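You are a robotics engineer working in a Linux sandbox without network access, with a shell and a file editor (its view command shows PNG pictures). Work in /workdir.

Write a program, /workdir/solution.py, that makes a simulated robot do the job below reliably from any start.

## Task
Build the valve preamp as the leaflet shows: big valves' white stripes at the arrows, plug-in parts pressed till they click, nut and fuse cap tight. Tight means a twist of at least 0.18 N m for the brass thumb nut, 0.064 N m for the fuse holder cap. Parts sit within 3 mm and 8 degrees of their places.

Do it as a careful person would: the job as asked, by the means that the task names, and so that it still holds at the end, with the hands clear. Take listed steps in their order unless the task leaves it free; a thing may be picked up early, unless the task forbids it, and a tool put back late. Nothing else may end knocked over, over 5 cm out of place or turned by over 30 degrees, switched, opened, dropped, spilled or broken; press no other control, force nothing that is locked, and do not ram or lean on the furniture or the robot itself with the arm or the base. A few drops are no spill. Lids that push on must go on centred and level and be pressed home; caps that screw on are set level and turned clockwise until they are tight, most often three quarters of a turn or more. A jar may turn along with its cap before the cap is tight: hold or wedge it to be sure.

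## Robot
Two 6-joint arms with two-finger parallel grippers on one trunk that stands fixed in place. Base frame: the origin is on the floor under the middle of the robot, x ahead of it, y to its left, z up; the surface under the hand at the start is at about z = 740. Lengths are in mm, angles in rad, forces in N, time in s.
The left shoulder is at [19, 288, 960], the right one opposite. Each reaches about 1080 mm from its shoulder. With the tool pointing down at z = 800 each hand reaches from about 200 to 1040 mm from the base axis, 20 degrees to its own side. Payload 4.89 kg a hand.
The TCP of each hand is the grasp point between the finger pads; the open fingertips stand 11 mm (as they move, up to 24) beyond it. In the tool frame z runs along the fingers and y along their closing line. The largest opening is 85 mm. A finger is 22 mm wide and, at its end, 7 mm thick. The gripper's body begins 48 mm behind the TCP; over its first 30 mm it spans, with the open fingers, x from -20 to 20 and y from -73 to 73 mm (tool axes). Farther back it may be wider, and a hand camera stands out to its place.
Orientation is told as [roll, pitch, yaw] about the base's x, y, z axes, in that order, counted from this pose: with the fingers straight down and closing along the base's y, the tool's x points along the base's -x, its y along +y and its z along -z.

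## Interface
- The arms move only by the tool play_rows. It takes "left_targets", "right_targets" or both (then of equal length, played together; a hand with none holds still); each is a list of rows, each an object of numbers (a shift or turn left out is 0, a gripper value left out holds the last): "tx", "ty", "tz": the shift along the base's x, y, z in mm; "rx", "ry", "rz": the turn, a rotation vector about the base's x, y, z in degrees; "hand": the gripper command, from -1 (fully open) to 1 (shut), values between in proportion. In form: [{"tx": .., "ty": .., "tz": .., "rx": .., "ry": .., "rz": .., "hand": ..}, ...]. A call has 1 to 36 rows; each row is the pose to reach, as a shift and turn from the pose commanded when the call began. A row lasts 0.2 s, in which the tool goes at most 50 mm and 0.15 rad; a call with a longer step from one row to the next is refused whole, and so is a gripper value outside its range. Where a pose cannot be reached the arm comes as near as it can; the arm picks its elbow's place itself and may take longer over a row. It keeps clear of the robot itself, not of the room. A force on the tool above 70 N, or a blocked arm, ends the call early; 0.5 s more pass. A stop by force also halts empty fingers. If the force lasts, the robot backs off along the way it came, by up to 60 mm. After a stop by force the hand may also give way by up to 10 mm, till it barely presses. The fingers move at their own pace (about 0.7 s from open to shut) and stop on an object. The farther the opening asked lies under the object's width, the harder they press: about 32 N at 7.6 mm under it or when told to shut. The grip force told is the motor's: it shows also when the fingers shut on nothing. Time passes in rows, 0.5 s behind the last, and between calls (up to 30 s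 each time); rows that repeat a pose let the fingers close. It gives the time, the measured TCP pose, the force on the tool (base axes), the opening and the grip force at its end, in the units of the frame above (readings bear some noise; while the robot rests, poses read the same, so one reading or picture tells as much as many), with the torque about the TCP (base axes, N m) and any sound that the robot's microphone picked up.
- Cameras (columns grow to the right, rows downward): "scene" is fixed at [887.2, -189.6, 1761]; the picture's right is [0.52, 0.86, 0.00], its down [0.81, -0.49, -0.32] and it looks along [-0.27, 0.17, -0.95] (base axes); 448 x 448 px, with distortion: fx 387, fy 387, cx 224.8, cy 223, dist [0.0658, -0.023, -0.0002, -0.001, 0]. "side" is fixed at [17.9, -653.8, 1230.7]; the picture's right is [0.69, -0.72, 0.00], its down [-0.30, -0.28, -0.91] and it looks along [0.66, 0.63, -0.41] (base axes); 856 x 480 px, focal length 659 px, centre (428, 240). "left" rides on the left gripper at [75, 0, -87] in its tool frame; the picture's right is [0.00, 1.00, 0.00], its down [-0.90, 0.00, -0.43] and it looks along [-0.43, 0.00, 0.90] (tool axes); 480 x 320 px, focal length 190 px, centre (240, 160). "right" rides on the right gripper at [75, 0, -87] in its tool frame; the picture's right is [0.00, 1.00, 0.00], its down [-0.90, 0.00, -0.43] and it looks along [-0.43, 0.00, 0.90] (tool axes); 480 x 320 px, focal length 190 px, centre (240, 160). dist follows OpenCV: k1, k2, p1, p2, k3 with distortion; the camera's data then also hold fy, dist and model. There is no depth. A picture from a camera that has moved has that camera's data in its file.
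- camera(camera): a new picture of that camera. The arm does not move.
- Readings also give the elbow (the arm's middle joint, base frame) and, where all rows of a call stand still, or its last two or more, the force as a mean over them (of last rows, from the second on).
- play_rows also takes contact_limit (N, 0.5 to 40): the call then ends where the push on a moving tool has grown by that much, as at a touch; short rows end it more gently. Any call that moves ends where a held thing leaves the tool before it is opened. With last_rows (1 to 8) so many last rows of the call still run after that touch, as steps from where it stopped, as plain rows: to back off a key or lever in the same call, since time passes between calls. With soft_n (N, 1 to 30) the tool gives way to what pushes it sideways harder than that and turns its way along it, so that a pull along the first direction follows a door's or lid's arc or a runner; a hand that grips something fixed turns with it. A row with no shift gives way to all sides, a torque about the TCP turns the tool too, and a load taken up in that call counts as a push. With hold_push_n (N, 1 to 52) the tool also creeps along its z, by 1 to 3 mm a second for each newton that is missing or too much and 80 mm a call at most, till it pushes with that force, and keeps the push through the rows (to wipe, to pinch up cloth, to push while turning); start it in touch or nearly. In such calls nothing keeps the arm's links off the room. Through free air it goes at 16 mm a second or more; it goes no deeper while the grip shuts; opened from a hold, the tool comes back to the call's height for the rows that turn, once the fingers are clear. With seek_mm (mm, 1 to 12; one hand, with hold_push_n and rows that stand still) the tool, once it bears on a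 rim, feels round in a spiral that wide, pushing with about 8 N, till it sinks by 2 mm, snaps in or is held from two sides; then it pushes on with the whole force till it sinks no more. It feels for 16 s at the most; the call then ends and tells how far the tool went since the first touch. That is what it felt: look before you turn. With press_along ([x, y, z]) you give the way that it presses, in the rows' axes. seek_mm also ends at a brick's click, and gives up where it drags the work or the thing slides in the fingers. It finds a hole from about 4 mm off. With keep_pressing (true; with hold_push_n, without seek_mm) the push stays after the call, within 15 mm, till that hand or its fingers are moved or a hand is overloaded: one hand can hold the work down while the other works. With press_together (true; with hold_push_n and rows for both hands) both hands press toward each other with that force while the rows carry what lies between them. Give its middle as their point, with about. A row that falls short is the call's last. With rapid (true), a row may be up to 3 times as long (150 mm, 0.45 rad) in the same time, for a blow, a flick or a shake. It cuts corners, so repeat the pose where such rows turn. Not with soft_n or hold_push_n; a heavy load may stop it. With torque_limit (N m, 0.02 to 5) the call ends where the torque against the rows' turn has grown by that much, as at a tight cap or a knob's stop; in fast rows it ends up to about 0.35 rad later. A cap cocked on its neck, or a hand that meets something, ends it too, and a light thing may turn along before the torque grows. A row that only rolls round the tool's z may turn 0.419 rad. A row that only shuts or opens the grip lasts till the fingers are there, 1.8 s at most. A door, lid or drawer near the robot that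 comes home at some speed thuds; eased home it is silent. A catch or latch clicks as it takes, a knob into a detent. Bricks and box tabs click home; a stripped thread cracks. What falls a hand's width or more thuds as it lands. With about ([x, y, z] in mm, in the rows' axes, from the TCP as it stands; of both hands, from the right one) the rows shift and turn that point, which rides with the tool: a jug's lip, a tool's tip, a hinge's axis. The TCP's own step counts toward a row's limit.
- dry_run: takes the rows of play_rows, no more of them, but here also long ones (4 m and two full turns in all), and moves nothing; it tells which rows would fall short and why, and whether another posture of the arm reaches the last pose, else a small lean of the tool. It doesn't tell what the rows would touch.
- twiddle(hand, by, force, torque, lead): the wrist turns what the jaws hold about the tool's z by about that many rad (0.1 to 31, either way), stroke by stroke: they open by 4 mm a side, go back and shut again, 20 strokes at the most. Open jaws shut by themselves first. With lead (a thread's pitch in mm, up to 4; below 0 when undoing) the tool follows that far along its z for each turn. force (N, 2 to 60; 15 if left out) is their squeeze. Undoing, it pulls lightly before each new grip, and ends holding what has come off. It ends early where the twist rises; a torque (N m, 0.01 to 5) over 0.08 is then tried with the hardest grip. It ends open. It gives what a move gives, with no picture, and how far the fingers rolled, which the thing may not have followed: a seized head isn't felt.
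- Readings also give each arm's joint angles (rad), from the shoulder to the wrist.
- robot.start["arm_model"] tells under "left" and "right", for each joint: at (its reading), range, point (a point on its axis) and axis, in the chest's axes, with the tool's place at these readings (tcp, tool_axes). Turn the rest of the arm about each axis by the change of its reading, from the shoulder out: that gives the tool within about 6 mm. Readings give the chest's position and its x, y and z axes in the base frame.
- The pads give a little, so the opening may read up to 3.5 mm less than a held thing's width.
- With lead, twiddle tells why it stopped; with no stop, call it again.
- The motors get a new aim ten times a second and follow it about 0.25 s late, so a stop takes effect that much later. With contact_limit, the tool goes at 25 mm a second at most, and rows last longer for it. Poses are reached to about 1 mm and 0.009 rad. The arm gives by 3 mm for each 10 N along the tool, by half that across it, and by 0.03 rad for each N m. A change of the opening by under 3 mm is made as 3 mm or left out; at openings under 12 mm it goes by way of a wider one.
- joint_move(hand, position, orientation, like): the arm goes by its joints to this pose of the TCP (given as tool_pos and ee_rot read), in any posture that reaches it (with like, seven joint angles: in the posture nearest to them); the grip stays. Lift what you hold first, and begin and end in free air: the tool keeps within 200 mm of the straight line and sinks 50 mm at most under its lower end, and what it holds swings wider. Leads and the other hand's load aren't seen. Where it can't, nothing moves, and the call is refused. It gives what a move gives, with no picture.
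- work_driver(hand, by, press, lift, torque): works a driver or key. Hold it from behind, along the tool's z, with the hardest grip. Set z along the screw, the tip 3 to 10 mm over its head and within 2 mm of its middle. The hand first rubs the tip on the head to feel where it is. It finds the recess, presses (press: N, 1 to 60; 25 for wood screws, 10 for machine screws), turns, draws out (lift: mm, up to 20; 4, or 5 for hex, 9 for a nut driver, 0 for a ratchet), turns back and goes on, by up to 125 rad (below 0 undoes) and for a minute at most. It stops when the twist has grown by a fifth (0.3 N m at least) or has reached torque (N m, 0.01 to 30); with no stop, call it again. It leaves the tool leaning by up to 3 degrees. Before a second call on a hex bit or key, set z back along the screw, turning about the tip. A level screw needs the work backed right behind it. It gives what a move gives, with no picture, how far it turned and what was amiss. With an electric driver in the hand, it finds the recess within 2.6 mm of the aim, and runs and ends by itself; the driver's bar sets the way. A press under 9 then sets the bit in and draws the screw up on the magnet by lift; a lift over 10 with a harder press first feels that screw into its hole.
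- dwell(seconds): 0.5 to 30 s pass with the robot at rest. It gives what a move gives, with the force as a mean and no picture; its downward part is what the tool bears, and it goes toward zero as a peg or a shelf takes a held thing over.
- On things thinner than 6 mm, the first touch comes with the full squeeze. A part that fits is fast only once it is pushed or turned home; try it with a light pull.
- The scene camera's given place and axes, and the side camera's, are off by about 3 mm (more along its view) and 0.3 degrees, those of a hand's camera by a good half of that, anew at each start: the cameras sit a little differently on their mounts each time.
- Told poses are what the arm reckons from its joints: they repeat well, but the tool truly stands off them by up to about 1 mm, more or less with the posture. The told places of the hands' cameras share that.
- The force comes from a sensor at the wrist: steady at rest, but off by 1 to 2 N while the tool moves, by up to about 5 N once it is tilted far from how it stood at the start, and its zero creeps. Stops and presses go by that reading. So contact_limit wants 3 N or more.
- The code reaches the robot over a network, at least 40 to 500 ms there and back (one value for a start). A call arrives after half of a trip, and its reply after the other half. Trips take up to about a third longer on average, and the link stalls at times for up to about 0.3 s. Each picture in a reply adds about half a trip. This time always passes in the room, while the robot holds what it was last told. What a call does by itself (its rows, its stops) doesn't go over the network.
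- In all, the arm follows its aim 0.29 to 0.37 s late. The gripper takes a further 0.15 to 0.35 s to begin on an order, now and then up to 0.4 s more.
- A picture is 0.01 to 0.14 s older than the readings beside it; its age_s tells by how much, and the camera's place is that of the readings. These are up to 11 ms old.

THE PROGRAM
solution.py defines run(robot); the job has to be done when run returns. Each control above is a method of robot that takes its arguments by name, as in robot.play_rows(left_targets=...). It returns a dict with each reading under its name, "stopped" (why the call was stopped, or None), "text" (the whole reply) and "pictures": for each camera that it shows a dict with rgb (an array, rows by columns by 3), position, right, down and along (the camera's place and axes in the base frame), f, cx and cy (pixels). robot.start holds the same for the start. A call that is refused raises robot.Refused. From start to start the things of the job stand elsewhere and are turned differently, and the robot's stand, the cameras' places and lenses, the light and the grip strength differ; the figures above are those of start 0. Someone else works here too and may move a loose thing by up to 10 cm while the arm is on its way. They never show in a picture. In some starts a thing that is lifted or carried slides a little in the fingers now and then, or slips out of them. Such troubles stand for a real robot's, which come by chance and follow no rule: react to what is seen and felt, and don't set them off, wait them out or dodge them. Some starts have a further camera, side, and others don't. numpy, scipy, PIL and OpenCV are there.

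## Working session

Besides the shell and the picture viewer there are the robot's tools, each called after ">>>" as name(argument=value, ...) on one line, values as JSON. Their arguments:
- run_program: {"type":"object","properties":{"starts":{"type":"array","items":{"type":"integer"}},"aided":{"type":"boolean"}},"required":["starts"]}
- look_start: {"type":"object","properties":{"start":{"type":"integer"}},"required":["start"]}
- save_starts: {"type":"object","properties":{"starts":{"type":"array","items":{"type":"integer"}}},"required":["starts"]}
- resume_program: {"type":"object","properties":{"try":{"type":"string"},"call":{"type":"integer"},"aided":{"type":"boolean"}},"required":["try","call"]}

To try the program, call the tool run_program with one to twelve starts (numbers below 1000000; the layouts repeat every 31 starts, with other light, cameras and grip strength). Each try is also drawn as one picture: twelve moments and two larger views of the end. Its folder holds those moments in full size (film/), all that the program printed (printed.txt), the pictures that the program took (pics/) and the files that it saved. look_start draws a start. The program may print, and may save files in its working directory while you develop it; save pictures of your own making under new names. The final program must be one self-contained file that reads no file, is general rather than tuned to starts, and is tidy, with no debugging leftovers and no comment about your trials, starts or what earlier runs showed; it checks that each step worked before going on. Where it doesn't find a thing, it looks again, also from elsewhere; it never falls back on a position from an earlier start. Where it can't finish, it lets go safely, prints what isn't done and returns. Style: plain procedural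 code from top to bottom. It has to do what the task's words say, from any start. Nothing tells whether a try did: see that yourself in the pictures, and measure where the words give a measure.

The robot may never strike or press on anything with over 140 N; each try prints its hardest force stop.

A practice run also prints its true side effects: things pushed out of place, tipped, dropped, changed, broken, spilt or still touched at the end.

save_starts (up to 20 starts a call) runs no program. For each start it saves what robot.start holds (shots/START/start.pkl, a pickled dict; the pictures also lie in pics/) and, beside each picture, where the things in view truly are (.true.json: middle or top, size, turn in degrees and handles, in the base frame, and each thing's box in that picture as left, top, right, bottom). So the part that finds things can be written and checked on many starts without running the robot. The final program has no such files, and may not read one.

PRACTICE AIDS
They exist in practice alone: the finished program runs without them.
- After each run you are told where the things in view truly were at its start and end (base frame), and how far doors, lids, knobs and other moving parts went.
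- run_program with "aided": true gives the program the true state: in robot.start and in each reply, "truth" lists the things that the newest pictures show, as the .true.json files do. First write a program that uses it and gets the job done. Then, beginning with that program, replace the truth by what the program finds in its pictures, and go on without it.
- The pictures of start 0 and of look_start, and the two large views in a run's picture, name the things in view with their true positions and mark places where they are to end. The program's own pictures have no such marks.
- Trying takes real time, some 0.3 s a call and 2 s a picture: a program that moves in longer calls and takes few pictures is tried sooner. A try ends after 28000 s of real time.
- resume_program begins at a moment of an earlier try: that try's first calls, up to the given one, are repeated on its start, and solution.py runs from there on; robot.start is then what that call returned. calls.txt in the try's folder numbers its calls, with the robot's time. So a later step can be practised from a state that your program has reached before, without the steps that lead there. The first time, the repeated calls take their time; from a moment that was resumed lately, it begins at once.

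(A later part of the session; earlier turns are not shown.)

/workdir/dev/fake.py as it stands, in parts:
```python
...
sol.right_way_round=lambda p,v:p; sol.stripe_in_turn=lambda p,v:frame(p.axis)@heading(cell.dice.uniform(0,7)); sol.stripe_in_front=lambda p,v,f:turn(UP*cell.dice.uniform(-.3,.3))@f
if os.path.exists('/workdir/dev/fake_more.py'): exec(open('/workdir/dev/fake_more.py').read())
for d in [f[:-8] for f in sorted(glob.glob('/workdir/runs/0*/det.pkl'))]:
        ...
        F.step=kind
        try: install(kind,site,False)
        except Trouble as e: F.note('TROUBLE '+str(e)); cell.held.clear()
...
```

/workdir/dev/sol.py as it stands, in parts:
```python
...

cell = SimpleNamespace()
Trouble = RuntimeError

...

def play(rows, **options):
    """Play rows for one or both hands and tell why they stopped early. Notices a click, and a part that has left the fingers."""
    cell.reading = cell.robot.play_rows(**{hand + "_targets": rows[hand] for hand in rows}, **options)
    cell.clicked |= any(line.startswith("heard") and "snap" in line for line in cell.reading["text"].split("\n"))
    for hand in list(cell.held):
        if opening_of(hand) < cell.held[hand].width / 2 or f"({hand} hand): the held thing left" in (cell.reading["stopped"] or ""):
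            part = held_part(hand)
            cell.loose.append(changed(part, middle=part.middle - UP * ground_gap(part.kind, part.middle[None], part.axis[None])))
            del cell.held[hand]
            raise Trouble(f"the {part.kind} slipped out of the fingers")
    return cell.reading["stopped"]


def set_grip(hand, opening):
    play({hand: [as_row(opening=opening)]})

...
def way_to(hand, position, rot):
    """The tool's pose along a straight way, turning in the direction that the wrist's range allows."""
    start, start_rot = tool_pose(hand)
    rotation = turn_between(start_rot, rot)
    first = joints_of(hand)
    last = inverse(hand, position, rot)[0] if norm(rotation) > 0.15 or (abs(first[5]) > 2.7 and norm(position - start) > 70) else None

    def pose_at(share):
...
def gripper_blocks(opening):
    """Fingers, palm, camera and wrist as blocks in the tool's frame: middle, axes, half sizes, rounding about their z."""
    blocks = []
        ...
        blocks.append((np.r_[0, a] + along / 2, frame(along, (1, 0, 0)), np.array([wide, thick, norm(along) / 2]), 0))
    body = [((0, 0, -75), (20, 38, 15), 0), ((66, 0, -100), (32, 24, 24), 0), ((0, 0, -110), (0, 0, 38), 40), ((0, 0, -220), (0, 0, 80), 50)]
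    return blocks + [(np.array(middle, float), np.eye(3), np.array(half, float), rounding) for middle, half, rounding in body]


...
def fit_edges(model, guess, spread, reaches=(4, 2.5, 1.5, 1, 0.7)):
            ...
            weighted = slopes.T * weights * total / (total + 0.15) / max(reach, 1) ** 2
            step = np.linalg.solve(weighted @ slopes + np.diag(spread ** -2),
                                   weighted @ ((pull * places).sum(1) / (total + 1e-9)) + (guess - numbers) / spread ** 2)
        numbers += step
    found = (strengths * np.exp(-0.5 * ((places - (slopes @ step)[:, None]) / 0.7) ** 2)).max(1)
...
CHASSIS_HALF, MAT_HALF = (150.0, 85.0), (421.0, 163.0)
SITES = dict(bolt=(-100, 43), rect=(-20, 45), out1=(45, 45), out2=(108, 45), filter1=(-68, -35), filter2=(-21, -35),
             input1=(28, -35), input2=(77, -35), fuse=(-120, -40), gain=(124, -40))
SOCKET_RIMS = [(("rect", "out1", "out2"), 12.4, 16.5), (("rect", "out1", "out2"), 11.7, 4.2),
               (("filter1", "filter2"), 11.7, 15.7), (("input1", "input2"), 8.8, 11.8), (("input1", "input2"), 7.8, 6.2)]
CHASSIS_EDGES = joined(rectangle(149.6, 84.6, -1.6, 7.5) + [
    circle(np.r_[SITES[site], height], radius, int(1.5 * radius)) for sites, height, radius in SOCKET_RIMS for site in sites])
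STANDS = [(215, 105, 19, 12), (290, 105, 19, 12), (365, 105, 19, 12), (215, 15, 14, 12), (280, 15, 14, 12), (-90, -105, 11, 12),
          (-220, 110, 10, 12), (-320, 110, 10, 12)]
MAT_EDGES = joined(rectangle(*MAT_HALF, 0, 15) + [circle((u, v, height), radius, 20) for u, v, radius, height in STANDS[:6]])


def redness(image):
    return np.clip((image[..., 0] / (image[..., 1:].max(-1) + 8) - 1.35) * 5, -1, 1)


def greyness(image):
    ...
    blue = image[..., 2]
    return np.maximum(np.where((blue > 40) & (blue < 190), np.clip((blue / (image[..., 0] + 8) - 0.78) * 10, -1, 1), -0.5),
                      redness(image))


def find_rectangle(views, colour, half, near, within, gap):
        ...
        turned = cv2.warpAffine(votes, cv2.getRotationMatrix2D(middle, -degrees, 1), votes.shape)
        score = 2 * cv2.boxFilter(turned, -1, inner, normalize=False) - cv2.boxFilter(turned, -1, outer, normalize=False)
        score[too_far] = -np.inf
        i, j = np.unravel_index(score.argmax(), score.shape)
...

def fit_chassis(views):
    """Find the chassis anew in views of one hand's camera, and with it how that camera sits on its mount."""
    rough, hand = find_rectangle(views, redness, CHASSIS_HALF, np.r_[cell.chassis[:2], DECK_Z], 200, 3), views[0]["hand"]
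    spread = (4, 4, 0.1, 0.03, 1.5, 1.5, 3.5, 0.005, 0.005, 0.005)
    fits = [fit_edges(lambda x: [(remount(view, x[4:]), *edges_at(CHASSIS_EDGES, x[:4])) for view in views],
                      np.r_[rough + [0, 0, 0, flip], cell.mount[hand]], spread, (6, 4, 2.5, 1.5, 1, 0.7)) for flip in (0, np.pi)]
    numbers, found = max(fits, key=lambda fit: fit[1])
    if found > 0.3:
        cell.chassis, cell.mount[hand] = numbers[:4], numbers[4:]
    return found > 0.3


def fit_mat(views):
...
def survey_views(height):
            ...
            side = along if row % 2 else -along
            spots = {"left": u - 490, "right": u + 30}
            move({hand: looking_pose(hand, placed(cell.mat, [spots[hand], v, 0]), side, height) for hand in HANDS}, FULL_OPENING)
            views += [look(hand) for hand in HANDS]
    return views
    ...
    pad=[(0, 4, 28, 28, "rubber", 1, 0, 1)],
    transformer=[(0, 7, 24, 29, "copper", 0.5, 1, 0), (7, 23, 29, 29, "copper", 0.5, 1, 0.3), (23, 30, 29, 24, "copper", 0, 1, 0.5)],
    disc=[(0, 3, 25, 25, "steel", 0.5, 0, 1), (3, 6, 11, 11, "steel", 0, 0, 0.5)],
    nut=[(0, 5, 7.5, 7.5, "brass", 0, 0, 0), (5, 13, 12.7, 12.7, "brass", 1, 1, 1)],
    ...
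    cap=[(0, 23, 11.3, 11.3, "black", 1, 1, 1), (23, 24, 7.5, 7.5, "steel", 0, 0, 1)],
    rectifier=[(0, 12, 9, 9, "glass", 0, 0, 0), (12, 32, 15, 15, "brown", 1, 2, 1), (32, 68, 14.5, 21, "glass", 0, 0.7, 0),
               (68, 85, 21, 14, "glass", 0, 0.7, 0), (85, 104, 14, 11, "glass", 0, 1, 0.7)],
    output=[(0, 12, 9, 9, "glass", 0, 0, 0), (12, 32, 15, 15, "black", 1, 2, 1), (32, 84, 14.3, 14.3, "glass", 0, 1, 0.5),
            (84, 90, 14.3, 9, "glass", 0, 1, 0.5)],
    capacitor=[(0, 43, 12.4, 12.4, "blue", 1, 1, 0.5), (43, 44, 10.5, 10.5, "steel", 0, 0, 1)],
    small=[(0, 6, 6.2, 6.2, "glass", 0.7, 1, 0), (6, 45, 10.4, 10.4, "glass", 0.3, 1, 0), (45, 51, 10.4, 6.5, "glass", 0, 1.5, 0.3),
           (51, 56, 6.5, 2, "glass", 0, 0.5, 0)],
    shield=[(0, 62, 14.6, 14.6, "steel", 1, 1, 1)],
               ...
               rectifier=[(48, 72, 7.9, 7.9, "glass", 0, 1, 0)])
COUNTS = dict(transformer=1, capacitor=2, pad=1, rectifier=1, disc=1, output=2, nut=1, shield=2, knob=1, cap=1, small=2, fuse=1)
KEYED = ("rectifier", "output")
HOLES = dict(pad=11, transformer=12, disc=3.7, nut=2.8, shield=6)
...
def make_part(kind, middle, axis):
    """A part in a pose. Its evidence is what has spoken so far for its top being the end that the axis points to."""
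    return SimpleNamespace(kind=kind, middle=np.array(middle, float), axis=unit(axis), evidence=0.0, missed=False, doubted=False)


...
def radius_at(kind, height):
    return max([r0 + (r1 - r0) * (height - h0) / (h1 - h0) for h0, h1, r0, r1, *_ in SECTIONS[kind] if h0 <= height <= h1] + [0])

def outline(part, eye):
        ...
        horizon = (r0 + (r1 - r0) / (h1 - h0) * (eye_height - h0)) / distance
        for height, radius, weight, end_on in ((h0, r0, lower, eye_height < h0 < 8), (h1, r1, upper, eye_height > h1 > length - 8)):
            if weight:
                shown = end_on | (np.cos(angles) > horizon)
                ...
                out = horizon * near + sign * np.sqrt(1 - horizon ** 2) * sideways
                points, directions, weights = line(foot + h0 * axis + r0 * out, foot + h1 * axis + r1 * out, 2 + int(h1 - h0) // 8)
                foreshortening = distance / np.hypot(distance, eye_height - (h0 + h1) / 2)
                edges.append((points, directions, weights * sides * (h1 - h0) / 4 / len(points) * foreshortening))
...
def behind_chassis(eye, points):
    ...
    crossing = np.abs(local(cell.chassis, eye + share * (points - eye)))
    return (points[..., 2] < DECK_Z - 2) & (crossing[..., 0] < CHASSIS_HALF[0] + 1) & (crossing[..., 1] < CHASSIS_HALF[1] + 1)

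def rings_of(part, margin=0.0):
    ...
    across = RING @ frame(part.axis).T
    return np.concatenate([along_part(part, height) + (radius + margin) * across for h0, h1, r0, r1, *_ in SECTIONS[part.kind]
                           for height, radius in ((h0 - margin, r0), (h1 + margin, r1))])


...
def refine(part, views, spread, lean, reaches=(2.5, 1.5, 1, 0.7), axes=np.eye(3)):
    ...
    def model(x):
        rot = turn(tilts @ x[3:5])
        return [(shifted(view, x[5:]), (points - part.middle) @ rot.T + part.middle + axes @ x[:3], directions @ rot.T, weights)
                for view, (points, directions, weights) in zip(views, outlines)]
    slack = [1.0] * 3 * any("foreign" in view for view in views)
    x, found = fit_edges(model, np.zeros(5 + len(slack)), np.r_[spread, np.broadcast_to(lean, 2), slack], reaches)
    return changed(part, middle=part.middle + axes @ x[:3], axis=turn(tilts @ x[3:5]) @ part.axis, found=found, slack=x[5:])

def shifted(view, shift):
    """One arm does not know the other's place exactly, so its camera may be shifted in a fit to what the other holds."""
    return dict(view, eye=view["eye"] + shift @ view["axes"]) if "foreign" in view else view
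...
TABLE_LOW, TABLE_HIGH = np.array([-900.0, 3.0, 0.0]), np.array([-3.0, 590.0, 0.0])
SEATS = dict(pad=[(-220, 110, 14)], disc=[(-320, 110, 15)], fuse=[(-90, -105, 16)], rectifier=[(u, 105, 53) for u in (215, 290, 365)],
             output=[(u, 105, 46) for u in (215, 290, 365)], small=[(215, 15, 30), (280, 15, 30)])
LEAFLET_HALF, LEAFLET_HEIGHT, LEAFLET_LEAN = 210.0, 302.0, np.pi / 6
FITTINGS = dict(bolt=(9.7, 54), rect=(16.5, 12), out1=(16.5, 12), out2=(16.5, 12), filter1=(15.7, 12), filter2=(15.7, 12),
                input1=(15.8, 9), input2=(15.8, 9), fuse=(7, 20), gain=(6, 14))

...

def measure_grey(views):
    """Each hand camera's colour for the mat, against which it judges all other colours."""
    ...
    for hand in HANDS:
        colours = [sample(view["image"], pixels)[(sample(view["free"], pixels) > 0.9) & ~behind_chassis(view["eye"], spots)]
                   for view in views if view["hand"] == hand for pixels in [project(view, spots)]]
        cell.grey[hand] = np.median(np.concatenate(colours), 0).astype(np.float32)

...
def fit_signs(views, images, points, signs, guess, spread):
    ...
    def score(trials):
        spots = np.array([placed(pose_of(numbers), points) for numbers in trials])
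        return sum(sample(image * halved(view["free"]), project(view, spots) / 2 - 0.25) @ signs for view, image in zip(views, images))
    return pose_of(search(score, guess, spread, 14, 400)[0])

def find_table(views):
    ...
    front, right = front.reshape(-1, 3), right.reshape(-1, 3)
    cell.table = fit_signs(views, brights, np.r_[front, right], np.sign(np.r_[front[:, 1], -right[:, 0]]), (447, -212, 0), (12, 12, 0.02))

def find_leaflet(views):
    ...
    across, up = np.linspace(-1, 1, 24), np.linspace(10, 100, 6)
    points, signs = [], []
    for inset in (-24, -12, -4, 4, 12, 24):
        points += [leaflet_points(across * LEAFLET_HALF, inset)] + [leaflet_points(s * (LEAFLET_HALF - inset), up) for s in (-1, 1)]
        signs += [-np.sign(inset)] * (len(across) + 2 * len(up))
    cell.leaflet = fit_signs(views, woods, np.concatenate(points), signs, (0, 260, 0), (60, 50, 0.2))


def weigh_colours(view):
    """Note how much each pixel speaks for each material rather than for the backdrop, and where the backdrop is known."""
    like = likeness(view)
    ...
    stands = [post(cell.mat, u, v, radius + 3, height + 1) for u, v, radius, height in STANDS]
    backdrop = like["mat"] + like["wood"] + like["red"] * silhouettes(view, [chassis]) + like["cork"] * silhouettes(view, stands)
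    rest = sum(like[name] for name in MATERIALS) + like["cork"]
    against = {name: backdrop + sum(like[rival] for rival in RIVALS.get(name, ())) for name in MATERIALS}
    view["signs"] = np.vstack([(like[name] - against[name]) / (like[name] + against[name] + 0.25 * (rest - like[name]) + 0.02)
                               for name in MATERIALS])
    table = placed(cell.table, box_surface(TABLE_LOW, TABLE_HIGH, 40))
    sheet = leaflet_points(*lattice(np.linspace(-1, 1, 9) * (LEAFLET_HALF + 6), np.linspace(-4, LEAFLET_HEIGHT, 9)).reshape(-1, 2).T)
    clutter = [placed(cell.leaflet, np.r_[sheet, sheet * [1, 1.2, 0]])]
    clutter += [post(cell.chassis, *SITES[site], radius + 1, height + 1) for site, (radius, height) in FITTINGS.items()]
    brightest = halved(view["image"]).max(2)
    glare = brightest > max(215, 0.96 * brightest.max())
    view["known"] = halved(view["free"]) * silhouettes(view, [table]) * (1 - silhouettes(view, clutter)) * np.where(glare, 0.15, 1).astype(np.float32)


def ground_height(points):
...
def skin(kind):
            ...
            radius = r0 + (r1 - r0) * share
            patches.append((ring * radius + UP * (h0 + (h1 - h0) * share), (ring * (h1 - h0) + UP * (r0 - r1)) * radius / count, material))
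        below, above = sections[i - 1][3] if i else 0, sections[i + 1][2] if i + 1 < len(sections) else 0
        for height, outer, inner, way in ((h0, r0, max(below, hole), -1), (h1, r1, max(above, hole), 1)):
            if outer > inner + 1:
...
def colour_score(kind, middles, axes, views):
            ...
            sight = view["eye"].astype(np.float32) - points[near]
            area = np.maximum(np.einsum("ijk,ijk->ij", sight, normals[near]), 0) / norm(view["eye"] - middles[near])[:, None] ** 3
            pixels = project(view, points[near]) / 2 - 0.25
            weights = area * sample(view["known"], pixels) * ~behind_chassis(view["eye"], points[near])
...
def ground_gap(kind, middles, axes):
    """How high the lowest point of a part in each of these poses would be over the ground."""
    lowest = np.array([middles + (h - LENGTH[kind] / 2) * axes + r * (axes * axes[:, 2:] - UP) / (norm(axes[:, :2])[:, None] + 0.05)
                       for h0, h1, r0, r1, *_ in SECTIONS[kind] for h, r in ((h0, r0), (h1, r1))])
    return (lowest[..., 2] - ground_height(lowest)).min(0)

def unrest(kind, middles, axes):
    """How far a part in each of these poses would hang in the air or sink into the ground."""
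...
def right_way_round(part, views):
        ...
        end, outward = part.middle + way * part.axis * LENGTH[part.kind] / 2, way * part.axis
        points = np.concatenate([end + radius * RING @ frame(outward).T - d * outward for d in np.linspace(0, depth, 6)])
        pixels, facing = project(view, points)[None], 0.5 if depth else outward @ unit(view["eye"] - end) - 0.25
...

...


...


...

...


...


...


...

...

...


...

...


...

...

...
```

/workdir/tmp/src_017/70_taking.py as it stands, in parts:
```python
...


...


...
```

```bash
cd /workdir/dev && cat > /workdir/tmp/tidy1.py <<'E'
import sys; sys.path.insert(0,'/workdir/dev')
from ed import *
# ---- 10
fn(10,'play','''
def play(rows, **options):
    """Play rows for one or both hands and tell why they stopped early. Notices a click, and a part that slips out."""
    cell.reading = cell.robot.play_rows(**{hand + "_targets": rows[hand] for hand in rows}, **options)
    stopped = cell.reading["stopped"] or ""
    cell.clicked |= any(text.startswith("heard") and "snap" in text for text in cell.reading["text"].split("\\n"))
    for hand in list(cell.held):
        if opening_of(hand) < cell.held[hand].width / 2 or f"({hand} hand): the held thing left" in stopped:
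            part = held_part(hand)
            cell.loose.append(changed(part, middle=part.middle - UP * height_over_ground(part)))
            del cell.held[hand]
            raise Trouble(f"the {part.kind} slipped out of the fingers")
    return stopped
''')
sub(10,'''    last = inverse(hand, position, rot)[0] if norm(rotation) > 0.15 or (abs(first[5]) > 2.7 and norm(position - start) > 70) else None
''','''    by_joints = norm(rotation) > 0.15 or (abs(first[5]) > 2.7 and norm(position - start) > 70)
    last = inverse(hand, position, rot)[0] if by_joints else None
''')
sub(10,'''"""Fingers, palm, camera and wrist as blocks in the tool's frame: middle, axes, half sizes, rounding about their z."""''',
'''"""Fingers, palm, camera and wrist as blocks in the tool's frame: middle, axes, half sizes, rounding about z."""''')
sub(10,'''    body = [((0, 0, -75), (20, 38, 15), 0), ((66, 0, -100), (32, 24, 24), 0), ((0, 0, -110), (0, 0, 38), 40), ((0, 0, -220), (0, 0, 80), 50)]
    return blocks + [(np.array(middle, float), np.eye(3), np.array(half, float), rounding) for middle, half, rounding in body]
''','''    for middle, half, rounding in (((0, 0, -75), (20, 38, 15), 0), ((66, 0, -100), (32, 24, 24), 0),
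                                   ((0, 0, -110), (0, 0, 38), 40), ((0, 0, -220), (0, 0, 80), 50)):
        blocks.append((np.array(middle, float), np.eye(3), np.array(half, float), rounding))
    return blocks
''')
# ---- 20
sub(20,'''            step = np.linalg.solve(weighted @ slopes + np.diag(spread ** -2),
                                   weighted @ ((pull * places).sum(1) / (total + 1e-9)) + (guess - numbers) / spread ** 2)
''','''            wanted = weighted @ ((pull * places).sum(1) / (total + 1e-9)) + (guess - numbers) / spread ** 2
            step = np.linalg.solve(weighted @ slopes + np.diag(spread ** -2), wanted)
''')
# ---- 30
sub(30,'''               (("filter1", "filter2"), 11.7, 15.7), (("input1", "input2"), 8.8, 11.8), (("input1", "input2"), 7.8, 6.2)]
CHASSIS_EDGES = joined(rectangle(149.6, 84.6, -1.6, 7.5) + [
    circle(np.r_[SITES[site], height], radius, int(1.5 * radius)) for sites, height, radius in SOCKET_RIMS for site in sites])
STANDS = [(215, 105, 19, 12), (290, 105, 19, 12), (365, 105, 19, 12), (215, 15, 14, 12), (280, 15, 14, 12), (-90, -105, 11, 12),
          (-220, 110, 10, 12), (-320, 110, 10, 12)]
MAT_EDGES = joined(rectangle(*MAT_HALF, 0, 15) + [circle((u, v, height), radius, 20) for u, v, radius, height in STANDS[:6]])
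''','''               (("filter1", "filter2"), 11.7, 15.7), (("input1", "input2"), 8.8, 11.8),
               (("input1", "input2"), 7.8, 6.2)]
CHASSIS_EDGES = joined(rectangle(149.6, 84.6, -1.6, 7.5) + [
    circle(np.r_[SITES[site], height], radius, int(1.5 * radius))
    for sites, height, radius in SOCKET_RIMS for site in sites])
# The cork stands that are part of the mat: their places from its middle, their radii and their heights.
STANDS = [(215, 105, 19, 12), (290, 105, 19, 12), (365, 105, 19, 12), (215, 15, 14, 12), (280, 15, 14, 12),
          (-90, -105, 11, 12), (-220, 110, 10, 12), (-320, 110, 10, 12)]
MAT_EDGES = joined(rectangle(*MAT_HALF, 0, 15) + [
    circle((u, v, height), radius, 20) for u, v, radius, height in STANDS[:6]])
''')
sub(30,'''SITES = dict(''','''# The bolt, the sockets and the knob's shaft, from the middle of the chassis: to its right and to its back.
SITES = dict(''')
sub(30,'''    return np.maximum(np.where((blue > 40) & (blue < 190), np.clip((blue / (image[..., 0] + 8) - 0.78) * 10, -1, 1), -0.5),
                      redness(image))
''','''    bluish = np.clip((blue / (image[..., 0] + 8) - 0.78) * 10, -1, 1)
    return np.maximum(np.where((blue > 40) & (blue < 190), bluish, -0.5), redness(image))
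''')
sub(30,'''        score = 2 * cv2.boxFilter(turned, -1, inner, normalize=False) - cv2.boxFilter(turned, -1, outer, normalize=False)
''','''        inside, with_rim = (cv2.boxFilter(turned, -1, size, normalize=False) for size in (inner, outer))
        score = 2 * inside - with_rim
''')
fn(30,'fit_chassis','''
def fit_chassis(views):
    """Find the chassis anew in views of one hand's camera, and with it how that camera sits on its mount."""
    hand, rough = views[0]["hand"], find_rectangle(views, redness, CHASSIS_HALF, np.r_[cell.chassis[:2], DECK_Z], 200, 3)
    spread, reaches = (4, 4, 0.1, 0.03, 1.5, 1.5, 3.5, 0.005, 0.005, 0.005), (6, 4, 2.5, 1.5, 1, 0.7)
    fits = [fit_edges(lambda x: [(remount(view, x[4:]), *edges_at(CHASSIS_EDGES, x[:4])) for view in views],
                      np.r_[rough + [0, 0, 0, flip], cell.mount[hand]], spread, reaches) for flip in (0, np.pi)]
    numbers, found = max(fits, key=lambda fit: fit[1])
    if found > 0.3:
        cell.chassis, cell.mount[hand] = numbers[:4], numbers[4:]
    return found > 0.3
'''.replace('''hand, rough = views[0]["hand"], find''','''hand = views[0]["hand"]
    rough = find'''))
sub(30,'''            spots = {"left": u - 490, "right": u + 30}
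            move({hand: looking_pose(hand, placed(cell.mat, [spots[hand], v, 0]), side, height) for hand in HANDS}, FULL_OPENING)
''','''            spots = {"left": placed(cell.mat, [u - 490, v, 0]), "right": placed(cell.mat, [u + 30, v, 0])}
            move({hand: looking_pose(hand, spots[hand], side, height) for hand in HANDS}, FULL_OPENING)
''')
# ---- 40
sub(40,'''(7, 23, 29, 29, "copper", 0.5, 1, 0.3), (23,''','''(7, 23, 29, 29, "copper", 0.5, 1, 0.3),
                 (23,''')
sub(40,'''(12, 32, 15, 15, "brown", 1, 2, 1), (32, 68, 14.5, 21, "glass", 0, 0.7, 0),
               (68, 85, 21, 14, "glass", 0, 0.7, 0), (85,''','''(12, 32, 15, 15, "brown", 1, 2, 1),
               (32, 68, 14.5, 21, "glass", 0, 0.7, 0), (68, 85, 21, 14, "glass", 0, 0.7, 0),
               (85,''')
sub(40,'''(12, 32, 15, 15, "black", 1, 2, 1), (32, 84, 14.3, 14.3, "glass", 0, 1, 0.5),
            (84,''','''(12, 32, 15, 15, "black", 1, 2, 1),
            (32, 84, 14.3, 14.3, "glass", 0, 1, 0.5), (84,''')
sub(40,'''(6, 45, 10.4, 10.4, "glass", 0.3, 1, 0), (45, 51, 10.4, 6.5, "glass", 0, 1.5, 0.3),
           (51,''','''(6, 45, 10.4, 10.4, "glass", 0.3, 1, 0),
           (45, 51, 10.4, 6.5, "glass", 0, 1.5, 0.3), (51,''')
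sub(40,'''output=2, nut=1, shield=2, knob=1, cap=1, small=2, fuse=1)''','''output=2, nut=1, shield=2, knob=1, cap=1,
              small=2, fuse=1)''')
sub(40,'''    return SimpleNamespace(kind=kind, middle=np.array(middle, float), axis=unit(axis), evidence=0.0, missed=False, doubted=False)''',
'''    return SimpleNamespace(kind=kind, middle=np.array(middle, float), axis=unit(axis), evidence=0.0,
                           missed=False, doubted=False)''')
sub(40,'''    return max([r0 + (r1 - r0) * (height - h0) / (h1 - h0) for h0, h1, r0, r1, *_ in SECTIONS[kind] if h0 <= height <= h1] + [0])''',
'''    return max((r0 + (r1 - r0) * (height - h0) / (h1 - h0)
                for h0, h1, r0, r1, *_ in SECTIONS[kind] if h0 <= height <= h1), default=0)''')
sub(40,'''        for height, radius, weight, end_on in ((h0, r0, lower, eye_height < h0 < 8), (h1, r1, upper, eye_height > h1 > length - 8)):
''','''        rims = (h0, r0, lower, eye_height < h0 < 8), (h1, r1, upper, eye_height > h1 > length - 8)
        for height, radius, weight, end_on in rims:
''')
sub(40,'''                points, directions, weights = line(foot + h0 * axis + r0 * out, foot + h1 * axis + r1 * out, 2 + int(h1 - h0) // 8)
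''','''                ends = foot + h0 * axis + r0 * out, foot + h1 * axis + r1 * out
                points, directions, weights = line(*ends, 2 + int(h1 - h0) // 8)
''')
sub(40,'''    return (points[..., 2] < DECK_Z - 2) & (crossing[..., 0] < CHASSIS_HALF[0] + 1) & (crossing[..., 1] < CHASSIS_HALF[1] + 1)''',
'''    over_deck = (crossing[..., 0] < CHASSIS_HALF[0] + 1) & (crossing[..., 1] < CHASSIS_HALF[1] + 1)
    return over_deck & (points[..., 2] < DECK_Z - 2)''')
sub(40,'''(radius + margin) * across for h0, h1, r0, r1, *_ in SECTIONS[part.kind]
''','''(radius + margin) * across
                           for h0, h1, r0, r1, *_ in SECTIONS[part.kind]
''')
sub(40,'''        rot = turn(tilts @ x[3:5])
        return [(shifted(view, x[5:]), (points - part.middle) @ rot.T + part.middle + axes @ x[:3], directions @ rot.T, weights)
''','''        rot, middle = turn(tilts @ x[3:5]), part.middle + axes @ x[:3]
        return [(shifted(view, x[5:]), (points - part.middle) @ rot.T + middle, directions @ rot.T, weights)
''')
sub(40,'''    return changed(part, middle=part.middle + axes @ x[:3], axis=turn(tilts @ x[3:5]) @ part.axis, found=found, slack=x[5:])''',
'''    axis = turn(tilts @ x[3:5]) @ part.axis
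    return changed(part, middle=part.middle + axes @ x[:3], axis=axis, found=found, slack=x[5:])''')
sub(40,'''"""One arm does not know the other's place exactly, so its camera may be shifted in a fit to what the other holds."""''',
'''"""One arm knows the other's place only roughly, so its camera may shift in a fit to what the other holds."""''')
# ---- 50
sub(50,'''SEATS = dict(pad=[(-220, 110, 14)], disc=[(-320, 110, 15)], fuse=[(-90, -105, 16)], rectifier=[(u, 105, 53) for u in (215, 290, 365)],
             output=[(u, 105, 46) for u in (215, 290, 365)], small=[(215, 15, 30), (280, 15, 30)])
''','''# Where on the mat a part's middle would be if it sat on one of the stands that fit it.
SEATS = dict(pad=[(-220, 110, 14)], disc=[(-320, 110, 15)], fuse=[(-90, -105, 16)],
             rectifier=[(u, 105, 53) for u in (215, 290, 365)], output=[(u, 105, 46) for u in (215, 290, 365)],
             small=[(215, 15, 30), (280, 15, 30)])
''')
sub(50,'''FITTINGS = dict(bolt=(9.7, 54), rect=(16.5, 12), out1=(16.5, 12), out2=(16.5, 12), filter1=(15.7, 12), filter2=(15.7, 12),
                input1=''','''# Radius and height of what stands up from the chassis at each site.
FITTINGS = dict(bolt=(9.7, 54), rect=(16.5, 12), out1=(16.5, 12), out2=(16.5, 12), filter1=(15.7, 12),
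                filter2=(15.7, 12), input1=''')
sub(50,'''        colours = [sample(view["image"], pixels)[(sample(view["free"], pixels) > 0.9) & ~behind_chassis(view["eye"], spots)]
                   for view in views if view["hand"] == hand for pixels in [project(view, spots)]]
''','''        colours = []
        for view in views:
            pixels = project(view, spots)
            clear = (sample(view["free"], pixels) > 0.9) & ~behind_chassis(view["eye"], spots) & (view["hand"] == hand)
            colours.append(sample(view["image"], pixels)[clear])
''')
sub(50,'''project(view, spots) / 2 - 0.25) @ signs for view, image in zip(views, images))''','''project(view, spots) / 2 - 0.25) @ signs
                   for view, image in zip(views, images))''')
sub(50,'''    cell.table = fit_signs(views, brights, np.r_[front, right], np.sign(np.r_[front[:, 1], -right[:, 0]]), (447, -212, 0), (12, 12, 0.02))''',
'''    signs = np.sign(np.r_[front[:, 1], -right[:, 0]])
    cell.table = fit_signs(views, brights, np.r_[front, right], signs, (447, -212, 0), (12, 12, 0.02))''')
sub(50,'''        points += [leaflet_points(across * LEAFLET_HALF, inset)] + [leaflet_points(s * (LEAFLET_HALF - inset), up) for s in (-1, 1)]
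''','''        points.append(leaflet_points(across * LEAFLET_HALF, inset))
        points += [leaflet_points(side * (LEAFLET_HALF - inset), up) for side in (-1, 1)]
''')
sub(50,'''def measure_grey(''','''def leaflet_sheet(margin, count):
    """A grid of points over the whole leaflet, with a margin beside and below it."""
    across, up = np.linspace(-1, 1, count) * (LEAFLET_HALF + margin), np.linspace(-margin, LEAFLET_HEIGHT, count)
    return leaflet_points(*lattice(across, up).reshape(-1, 2).T)


def measure_grey(''')
sub(50,'''"""Note how much each pixel speaks for each material rather than for the backdrop, and where the backdrop is known."""''',
'''"""Note how much each pixel speaks for each material and against the backdrop, and where the backdrop is known."""''')
sub(50,'''    backdrop = like["mat"] + like["wood"] + like["red"] * silhouettes(view, [chassis]) + like["cork"] * silhouettes(view, stands)
''','''    backdrop = like["mat"] + like["wood"]
    backdrop += like["red"] * silhouettes(view, [chassis]) + like["cork"] * silhouettes(view, stands)
''')
sub(50,'''    against = {name: backdrop + sum(like[rival] for rival in RIVALS.get(name, ())) for name in MATERIALS}
    view["signs"] = np.vstack([(like[name] - against[name]) / (like[name] + against[name] + 0.25 * (rest - like[name]) + 0.02)
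                               for name in MATERIALS])
''','''    signs = []
    for name in MATERIALS:
        against = backdrop + sum(like[rival] for rival in RIVALS.get(name, ()))
        signs.append((like[name] - against) / (like[name] + against + 0.25 * (rest - like[name]) + 0.02))
    view["signs"] = np.vstack(signs)
''')
sub(50,'''    sheet = leaflet_points(*lattice(np.linspace(-1, 1, 9) * (LEAFLET_HALF + 6), np.linspace(-4, LEAFLET_HEIGHT, 9)).reshape(-1, 2).T)
''','''    sheet = leaflet_sheet(5, 9)
''')
sub(50,'''    glare = brightest > max(215, 0.96 * brightest.max())
    view["known"] = halved(view["free"]) * silhouettes(view, [table]) * (1 - silhouettes(view, clutter)) * np.where(glare, 0.15, 1).astype(np.float32)
''','''    view["known"] = halved(view["free"]) * silhouettes(view, [table]) * (1 - silhouettes(view, clutter))
    view["known"][brightest > max(215, 0.96 * brightest.max())] *= 0.15
''')
sub(50,'''            patches.append((ring * radius + UP * (h0 + (h1 - h0) * share), (ring * (h1 - h0) + UP * (r0 - r1)) * radius / count, material))
''','''            patches.append((ring * radius + UP * (h0 + (h1 - h0) * share),
                            (ring * (h1 - h0) + UP * (r0 - r1)) * radius / count, material))
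''')
sub(50,'''            area = np.maximum(np.einsum("ijk,ijk->ij", sight, normals[near]), 0) / norm(view["eye"] - middles[near])[:, None] ** 3
''','''            distances = norm(view["eye"] - middles[near])[:, None]
            area = np.maximum(np.einsum("ijk,ijk->ij", sight, normals[near]), 0) / distances ** 3
''')
sub(50,'''    lowest = np.array([middles + (h - LENGTH[kind] / 2) * axes + r * (axes * axes[:, 2:] - UP) / (norm(axes[:, :2])[:, None] + 0.05)
''','''    downward = (axes * axes[:, 2:] - UP) / (norm(axes[:, :2])[:, None] + 0.05)
    lowest = np.array([middles + (h - LENGTH[kind] / 2) * axes + r * downward
''')
sub(50,'''def unrest(''','''def height_over_ground(part):
    return ground_gap(part.kind, part.middle[None], part.axis[None])[0]


def unrest(''')
sub(50,'''    gap = ground_gap(kind, best.middle[None], best.axis[None])[0]
    return changed(best, middle=best.middle - UP * np.clip(gap, -2.5, 0))''','''    return changed(best, middle=best.middle - UP * np.clip(height_over_ground(best), -2.5, 0))''')
sub(50,'''        points = np.concatenate([end + radius * RING @ frame(outward).T - d * outward for d in np.linspace(0, depth, 6)])
''','''        ring = end + radius * RING @ frame(outward).T
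        points = np.concatenate([ring - below * outward for below in np.linspace(0, depth, 6)])
''')
sub(50,'''"""How sure a fit is: by its colours and edges, more so for the fuse in its stand, less where grips have come to nothing."""''',
'''"""How sure a fit is: by its colours and edges, more so for the fuse in its stand, less where grips have failed."""''')
sub(50,'''    return colour_score(fit.kind, fit.middle[None], fit.axis[None], views)[0] + 3 * fit.found + 0.5 * on_stand - 0.15 * min(failures, 2)''',
'''    colours = colour_score(fit.kind, fit.middle[None], fit.axis[None], views)[0]
    return colours + 3 * fit.found + 0.5 * on_stand - 0.15 * min(failures, 2)''')
fn(50,'sunk_in','''
def sunk_in(part, other):
    """Whether one part would reach deep into another."""
    for share in (0.2, 0.5, 0.8):
        offset = along_part(part, LENGTH[part.kind] * share) - along_part(other, 0)
        height, aside = offset @ other.axis, norm(np.cross(offset, other.axis))
        if 0 < height < LENGTH[other.kind] and aside < radius_at(other.kind, height) + 0.4 * RADIUS[part.kind]:
            return True
    return False
''')
# ---- 60
sub(60,'''fuse=(0, 19), cap=(12, 19), rectifier=(1, 12),
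               output''','''fuse=(0, 19), cap=(12, 19),
               rectifier=(1, 12), output''')
sub(60,'''            rings += [radius * heading(angle) + height * UP for angle in np.linspace(0, 2 * np.pi, int(radius * 2) + 1, endpoint=False)]
''','''            angles = np.linspace(0, 2 * np.pi, int(radius * 2) + 1, endpoint=False)
            rings += [radius * heading(angle) + height * UP for angle in angles]
''')
fn(60,'part_surface','''
def part_surface(part):
    rims = [rim for h0, h1, r0, r1, *_ in SECTIONS[part.kind] for rim in ((h0, r0), (h1, r1))]
    return revolved(((0, 0), *rims, (LENGTH[part.kind], 0))) @ frame(part.axis).T + along_part(part, 0)


def post_surface(u, v, radius, height):
    return revolved(((0, radius), (height, radius), (height, 0))) + [u, v, 0]
''')
fn(60,'obstacles','''
def obstacles(without=None):
    """Points on everything that stands on the table, but for one part."""
    chassis = [box_surface((-150, -85, -48), (150, 85, 0), 4)]
    chassis += [post_surface(*SITES[site], *size) for site, size in FITTINGS.items()]
    mat = [post_surface(*stand) for stand in STANDS] + [edge[0] for edge in rectangle(*MAT_HALF, -2, 3)]
    parts = [part for part in cell.loose + seated_parts() if not (without and same_place(part, without, 0.1))]
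    return np.concatenate([placed(cell.chassis, np.concatenate(chassis)), placed(cell.mat, np.concatenate(mat)),
                           placed(cell.leaflet, leaflet_sheet(4, 50) - [0, 4, 0]), *map(part_surface, parts)])
''')
sub(60,'''"""The least distance, up to 30 mm, between blocks that ride with the tool and the points of a cloud or the ground."""''',
'''"""The least distance, up to 30 mm, from blocks that ride with the tool to the points of a cloud or the ground."""''')
sub(60,'''        gaps = np.hypot(np.maximum(aside, 0), np.maximum(beyond[:, 2], 0)) + np.minimum(np.maximum(aside, beyond[:, 2]), 0)
        room = gaps.min(initial=room)
''','''        outside = np.hypot(np.maximum(aside, 0), np.maximum(beyond[:, 2], 0))
        room = (outside + np.minimum(np.maximum(aside, beyond[:, 2]), 0)).min(initial=room)
''')
sub(60,'''        if all(room_for(*pose, blocks, cloud) > (needed if height == 0 else 22) for pose in zip(np.linspace(first, last, count), rots)):
''','''        poses = zip(np.linspace(first, last, count), rots)
        if all(room_for(*pose, blocks, cloud) > (needed if height == 0 else 22) for pose in poses):
''')
# ---- 70
sub(70,'''"""Check the loose parts around a point against new pictures, and look for those that are no longer where they were."""''',
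'''"""Check the loose parts around a point against new pictures, and look for those that are no longer there."""''')
s=open('/workdir/src/70_taking.py').read(); a=s.index('GRIPS = dict('); b=s.index('def grip_at')
sub(70,s[a:b],'''GRIPS = dict(
    pad=(56, (5, 3), ()),
    transformer=(56.5, (22, 17), ((4, 57),)),
    disc=(50, (9, 6), ()),
    nut=(25, (11, 8, 6), ((-3, 25),)),
    fuse=(6.3, (10, 7), ((7, 6.3),)),
    cap=(22, (15, 11, 8), ((-1, 22),)),
    rectifier=(32, (22,), ((21.5, 30.5), (65, 42))),
    output=(28.2, (26, 20), ((21.5, 30.5), (44, 28.2))),
    capacitor=(24.4, (18, 13), ((10, 24.4), (3, 24.4))),
    small=(20.8, (24, 19), ((18, 20.8), (13, 20.8))),
    shield=(28.5, (20, 14), ((24, 28.5), (10, 28.5))),
    knob=(29, (13, 9, 6.5), ((-4, 29),)))
FINGER_GAPS = (7, 4.5, 3)


''')
sub(70,'''width=width, gap=gap, cost=cost,
                           opening''','''width=width, gap=gap,
                           cost=cost, opening''')
sub(70,'''    for angle, slant, (rank, depth), gap in product(np.arange(count) * 2 * np.pi / count, slants, enumerate(depths), (7, 4.5, 3)):
''','''    angles = np.arange(count) * 2 * np.pi / count
    for angle, slant, (rank, depth), gap in product(angles, slants, enumerate(depths), FINGER_GAPS):
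''')
fn(70,'side_grips','''
def side_grips(part, places):
    swings, slants = np.radians([0, -12, 12, -25, 25, -38, 38]), np.radians([0, -12, 12, -25, -38])
    for swing, slant, way in product(swings, slants, (-1, 1)):
        across = turn(part.axis * swing) @ frame(part.axis, -UP)[:, 0]
        rot = frame(across * np.cos(slant) - part.axis * np.sin(slant), way * part.axis)
        for (rank, (height, width)), inset, gap in product(enumerate(places), (9, 4.5), FINGER_GAPS):
            cost = 3 + 0.7 * rank + 4 * abs(slant) + 0.8 * (inset < 9)
            yield grip_at(part, height, rot, width, min(inset, width / 2 - 0.5), gap, cost)
''')
sub(70,'''        grip.cost += sum(2.5 for old in cell.failed if norm(old.position - grip.position) < 6 and abs(old.rot[:, 1] @ grip.rot[:, 1]) > 0.98)
''','''        grip.cost += sum(2.5 for old in cell.failed
                         if norm(old.position - grip.position) < 6 and abs(old.rot[:, 1] @ grip.rot[:, 1]) > 0.98)
''')
sub(70,'''            like_refused = any(hand == other and norm(rot[:, 2] - grip.rot[:, 2]) < 0.05 and rot[:, 0] @ grip.rot[:, 0] > 0.5
                               for other, rot in refused)
''','''            like_refused = any(norm(rot[:, 2] - grip.rot[:, 2]) < 0.05 and rot[:, 0] @ grip.rot[:, 0] > 0.5
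                               for other, rot in refused if other == hand)
''')
sub(70,'''axis=unit(held.axis * [1, 0, 1]), width=opening_of(hand), stripe=None)''','''axis=unit(held.axis * [1, 0, 1]),
                              width=opening_of(hand), stripe=None)''')
sub(70,'''    merits = np.minimum(cKDTree(cloud[:, :2]).query(spots[:, :2])[0], LENGTH[part.kind] / 2 + 20) - 0.04 * norm(spots - tool_pose(hand)[0])
''','''    start, start_rot = tool_pose(hand)
    merits = np.minimum(cKDTree(cloud[:, :2]).query(spots[:, :2])[0], LENGTH[part.kind] / 2 + 20)
    merits -= 0.04 * norm(spots - start)
''')
sub(70,'''rot[:, 0] @ tool_pose(hand)[1][:, 0], position, rot))''','''rot[:, 0] @ start_rot[:, 0], position, rot))''')
sub(70,'''    shift_by(hand, 60 * UP, 12)
    return hand
''','''    shift_by(hand, 60 * UP, 12)
''')
sub(70,'''            part = look_closely(put_down(take(part, other)))
''','''            take(part, other)
            part = look_closely(put_down(other.hand))
''')
fn(70,'secure_parts','''
def empty_hands():
    for hand in list(cell.held):
        put_down(hand)


def secure_parts():
    """Move into the middle of the mat what lies where it could roll off the table."""
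    empty_hands()
    for _ in range(4):
        part = next((part for part in cell.loose if not part.missed and may_roll_off(part)), None)
        if part:
            part = look_closely(part)
            take(part, plan_grip(part, any_places(part.kind)))
            empty_hands()
''')
# ---- 75
sub(75,'''    return max((refine(start, views, [spread, 0.4, spread], [0.04 * spread, 0.01], (4, 2.5, 1.5, 1, 0.7), rot) for start in starts),
               key=lambda fit: fit.found - doubt * norm(fit.middle - part.middle))''','''    fits = [refine(start, views, [spread, 0.4, spread], [0.04 * spread, 0.01], (4, 2.5, 1.5, 1, 0.7), rot)
            for start in starts]
    return max(fits, key=lambda fit: fit.found - doubt * norm(fit.middle - part.middle))''')
sub(75,'''"""Directions from a big valve's axis, a degree apart on the side that a view shows, and how bright its base is there."""
    outward = np.array([heading(angle) for angle in np.radians(np.arange(-70, 71))]) @ frame(part.axis, view["eye"] - part.middle).T
''','''"""Directions from a big valve's axis, a degree apart on the side in view, and how bright its base is there."""
    fan = np.array([heading(angle) for angle in np.radians(np.arange(-70, 71))])
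    outward = fan @ frame(part.axis, view["eye"] - part.middle).T
''')
sub(75,'''"""Roughly the direction of the white stripe of a valve that was turned before a camera; glints do not turn with it."""''',
'''"""The rough direction of the white stripe of a valve that was turned before a camera; glints do not turn along."""''')
sub(75,'''    contrast = np.sqrt(np.maximum(np.roll(slope, 10), 0) * np.maximum(-np.roll(slope, -10), 0)) * (outward @ front > 0.85)
''','''    contrast = np.sqrt(np.maximum(np.roll(slope, 10), 0) * np.maximum(-np.roll(slope, -10), 0))
    contrast *= outward @ front > 0.85
''')
sub(75,'''    rots = sorted((rot for rot in rots if inverse(hand, position, rot)[1]), key=lambda rot: inverse(hand, position, rot)[0][5])
''','''    rots = [rot for rot in rots if inverse(hand, position, rot)[1]]
    rots.sort(key=lambda rot: inverse(hand, position, rot)[0][5])
''')
sub(75,'''    cloud = np.concatenate([block_surface(block, 3) for block in gripper_blocks(opening_of(giver))[:-1]]) @ rot.T + position
''','''    gripper = np.concatenate([block_surface(block, 3) for block in gripper_blocks(opening_of(giver))[:-1]])
''')
sub(75,'''    grip = next((grip for grip in rate_grips(grips, cloud) if grip.room > -1 and inverse(taker, grip.position, grip.rot)[1]), None)
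''','''    grips = rate_grips(grips, gripper @ rot.T + position)
    grip = next((grip for grip in grips if grip.room > -1 and inverse(taker, grip.position, grip.rot)[1]), None)
''')
sub(75,'''a part in the hand


def''','''a part in the hand

def''')
# ---- 80
sub(80,'''    pose, found = fit_edges(lambda x: [(view, *edges_at(CHASSIS_EDGES, x))], cell.chassis, (2, 2, 0.05, 0.01), (3, 2, 1.5, 1, 0.7))
''','''    pose, found = fit_edges(lambda x: [(view, *edges_at(CHASSIS_EDGES, x))], cell.chassis,
                            (2, 2, 0.05, 0.01), (3, 2, 1.5, 1, 0.7))
''')
sub(80,'''"""Take a part that stands loose in its socket anew and press it till it clicks; a big valve is first turned to the arrow."""''',
'''"""Grip a part that stands loose in its socket and press till it clicks; first turn a big valve to the arrow."""''')
sub(80,'''    grips = [grip for grip in top_grips(moved(part, np.eye(3), UP), [0]) if abs(inverse(hand, grip.position, grip.rot)[0][5]) < 2.4]
''','''    grips = top_grips(changed(part, middle=part.middle + UP), [0])
    grips = [grip for grip in grips if abs(inverse(hand, grip.position, grip.rot)[0][5]) < 2.4]
''')
sub(80,'''    feel_towards(hand, tool_pose(hand)[0] + UP * (height - foot_height(hand)), 4)
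''','''    if foot_height(hand) > height:
        feel_towards(hand, tool_pose(hand)[0] + UP * (height - foot_height(hand)), 4)
''')
sub(80,'def seat(hand, site, again):','def seat(hand, site):')
sub(80,'range(2 if again or','range(2 if cell.again or')
sub(80,'def install(kind, site, again):','def install(kind, site):')
sub(80,'''in TALL or again:
            show(hand)
        seat(hand, site, again)''','''in TALL or cell.again:
            show(hand)
        seat(hand, site)''')
# ---- 90
s=open('/workdir/src/90_job.py').read(); a=s.index('STEPS = '); b=s.index('def take_stock')
sub(90,s[a:b],'''STEPS = [("pad", "bolt"), ("transformer", "bolt"), ("disc", "bolt"), ("nut", "bolt"), ("fuse", "fuse"), ("cap", "fuse"),
         ("rectifier", "rect"), ("output", "out1"), ("output", "out2"), ("capacitor", "filter1"),
         ("capacitor", "filter2"), ("small", "input1"), ("small", "input2"), ("knob", "gain"), ("shield", "input1"),
         ("shield", "input2")]


''')
s=open('/workdir/src/90_job.py').read(); a=s.index('def free_hands')
sub(90,s[a:],'''def clear_away():
    draw_back()
    empty_hands()
    draw_back()


def persist(attempts, work, *arguments):
    """Try a piece of work until it is done, every third time from empty hands. Tell whether it got done."""
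    for attempt in range(attempts):
        cell.again = attempt > 0
        try:
            if cell.again:
                draw_back()
            if cell.again and attempt % 3 == 0:
                empty_hands()
            work(*arguments)
            return True
        except (Trouble, cell.robot.Refused, LookupError, ValueError) as trouble:
            print(trouble)
    return False


def run(robot):
    cell.robot, cell.reading, cell.arms = robot, robot.start, robot.start["arm_model"]
    cell.dice = np.random.default_rng(1)
    cell.mount, cell.grey = {hand: np.zeros(6) for hand in HANDS}, {}
    cell.loose, cell.seated, cell.held = [], [], {}
    cell.lost, cell.failed, cell.clicked = [], [], False
    undone = list(STEPS)
    if persist(2, take_stock):
        persist(4, secure_parts)
        while undone and persist(8, install, *undone[0]):
            undone.pop(0)
    persist(3, clear_away)
    if undone:
        print("not done: " + ", ".join(f"{kind} at {site}" for kind, site in undone))
    else:
        print("the preamp is built")
''')
sub(10,'''cell = SimpleNamespace()
''','''# All that is known so far: the last reading, the bench, and which parts are loose, held or seated.
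cell = SimpleNamespace()
''')
E
python3 /workdir/tmp/tidy1.py && cd /workdir && awk 'length($0)>120{print substr(FILENAME,5,2)":"FNR":"$0}' src/*.py; cat dev/resume.py; grep -n "again\|clicked" dev/off.py dev/fake.py dev/wrap.py | cut -c1-200
```

```text
# ---- dev: resume from a saved state
def run(robot):
    d,n=open('/workdir/tmp/resume.txt').read().split()[:2]
    st=_pk.load(open('/workdir/runs/%s/start.pkl'%d,'rb')); _pk.dump(st,open('start.pkl','wb'))
    vars(cell).update(_pk.load(open('/workdir/runs/%s/cell%04d.pkl'%(d,int(n)),'rb')))
    cell.robot=Spy(robot); cell.robot.n=int(n); cell.reading=robot.start
    stop=int(open('/workdir/tmp/resume.txt').read().split()[2])
    last=[l for l in open('/workdir/runs/%s/log.txt'%d) if l.startswith('#### install') and ' call %s '%n in l][0].split()[2:4]
    undone=STEPS[STEPS.index(tuple(last)):][:stop]
    try:
        while undone and persist(lambda again: install(*undone[0], again), 8): undone.pop(0)
        draw_back()
    except BaseException:
        log('#! CRASH',_tb.format_exc()); print(_tb.format_exc()[-400:])
    log('#### end t',cell.reading.get('t')); print(undone)
dev/off.py:5:    cell.robot=SimpleNamespace(start=start); cell.reading=start; cell.arms=start['arm_model']; cell.mount={h:np.zeros(6) for h in HANDS}; cell.grey={}; cell.dice=np.random.default_rng(1);
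dev/wrap.py:3:# ---- dev wrappers: log estimates against the truth, snapshot state for resume
dev/wrap.py:32:def _snap(kind,site,again):
dev/wrap.py:35:_wrap('install',_snap,lambda r,kind,site,again:log('# done',kind,site,_cmp(seated_part(kind,site))))
dev/wrap.py:36:for _n in 'close_on take show hand_over bring_to_site lower push leave_or_lift'.split(): _wrap(_n,None,lambda r,*a,_n=_n,**k:_state(_n+' '+str(cell.clicked if _n in('lower','push') else
```

```bash
cd /workdir && python3 - <<'E'
import re
def r(f,a,b):
    s=open(f).read(); assert a in s,(f,a); open(f,'w').write(s.replace(a,b))
r('dev/wrap.py','def _snap(kind,site,again):','def _snap(kind,site):')
r('dev/wrap.py','lambda r,kind,site,again:','lambda r,kind,site:')
r('dev/resume.py','persist(lambda again: install(*undone[0], again), 8)','persist(8, install, *undone[0])')
r('dev/fake.py','install(kind,site,False)','install(kind,site)')
r('dev/off.py','cell.grey={};','cell.grey={}; cell.again=False;')
E
python3 build.py && cd dev && (python3 fake.py 62 > ../tmp/f1.txt 2>&1 & python3 fake.py 63 > ../tmp/f2.txt 2>&1; wait); cat ../tmp/f1.txt ../tmp/f2.txt | cut -c1-200
```

```text
t62 sim 1084 real 83
   pad[seat/lower/feel_towards] hits left| -3 at [704.6  91.  815. ]
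   disc[seat/lower/feel_towards] hits left| -1 at [704.6  91.  848.2]
t63 sim 1067 real 78
   pad[seat/lower/feel_towards] hits left| -3 at [507.7  39.4 815. ]
   disc[seat/lower/feel_towards] hits left| -1 at [507.7  39.4 848.2]
```

```bash
cd /workdir/dev && timeout 570 bash detall.sh 2>&1 | cut -c1-170 | tail -60
```

```text
(no output)
```

```bash
cd /workdir/dev && pkill -f det.py; cat ../tmp/a.txt ../tmp/b.txt | cut -c1-170 | tail -70; cat det.py
```

```text
62 16 
63 16 
64 16  close small 1.25/1.01
65 16 
66 16 
67 16 
68 16 
69 16 
70 16 
71 16 
72 16 
75 16 
77 16 
80 16 
81 16  close output 1.39/1.16
85 16 
100 16 
101 16 
104 16  close small 1.12/0.00
107 16 
109 16 
111 16 
112 16  close output 1.52/1.18
116 16 
117 16 
128 16 
133 16 
134 16 
136 16 
137 16 
139 16 
141 16 
144 16 
145 16  close output 1.11/0.00
146 16 
149 16 
150 16  close rectifier 1.66/1.33
125 16 
126 16  close small 1.08/0.60
130 16 
133 16 
137 16 
from off import *
np.set_printoptions(precision=2,suppress=True,linewidth=170)
rivals={}
_s=sol.settle
def st(part,views,*a):
    r=_s(part,views,*a)
    if r.score>0.5: rivals.setdefault(part.kind,[]).append(r)
    return r
sol.settle=st
for d in sorted(glob.glob('/workdir/runs/01[0-9]_*/bench.pkl')):
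    d=d[:-10]; s=d.split('start')[-1]
    if s not in sys.argv[1:] or '013_' in d: continue
    V=load_run(d); sv=V[6:]; measure_grey(sv); find_table(sv); find_leaflet(sv); [weigh_colours(v) for v in sv]; rivals.clear(); P=find_parts(sv,[])
    T=raw_truth(V[-36:]); txt=''; low={}
    for p in P:
        t=min([t for t in T if NAMES[t['name']]==p.kind],key=lambda t:norm(t['centre']-p.middle),default=None)
        if t is None:
            if p.kind!='knob': txt+=' ?%s'%p.kind
        elif norm(t['centre']-p.middle)>4: txt+=' BAD %s(%.0fmm t%d c%.2f f%.2f)'%(p.kind,norm(t['centre']-p.middle),t['tilt'],p.score,p.found)
    for k in COUNTS:
        mine=[p for p in P if p.kind==k]
        if len(mine)<COUNTS[k]: txt+=' MISSING %s %s'%(k,[(r.middle.round(),round(r.score,2),round(r.found,2)) for r in sorted(rivals.get(k,[]),key=lambda r:-r.score)[:3]])
        rv=[r.score for r in rivals.get(k,[]) if r.found>0.2 and all(norm(r.middle-p.middle)>30 for p in mine)]
        if mine and (min(p.score for p in mine)-max(rv+[SURE]))<0.35: txt+=' close %s %.2f/%.2f'%(k,min(p.score for p in mine),max(rv+[0]))
    print(s,len(P),txt.replace('np.float64',''),flush=True); pickle.dump((P,cell.leaflet,cell.grey,cell.table),open(d+'/det.pkl','wb'))
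```

```bash
cd /workdir && python3 build.py dev/hook.py dev/wrap.py; df -h /workdir | tail -1
```

```text
/dev/vda        252G  8.5G   73G  11% /
```

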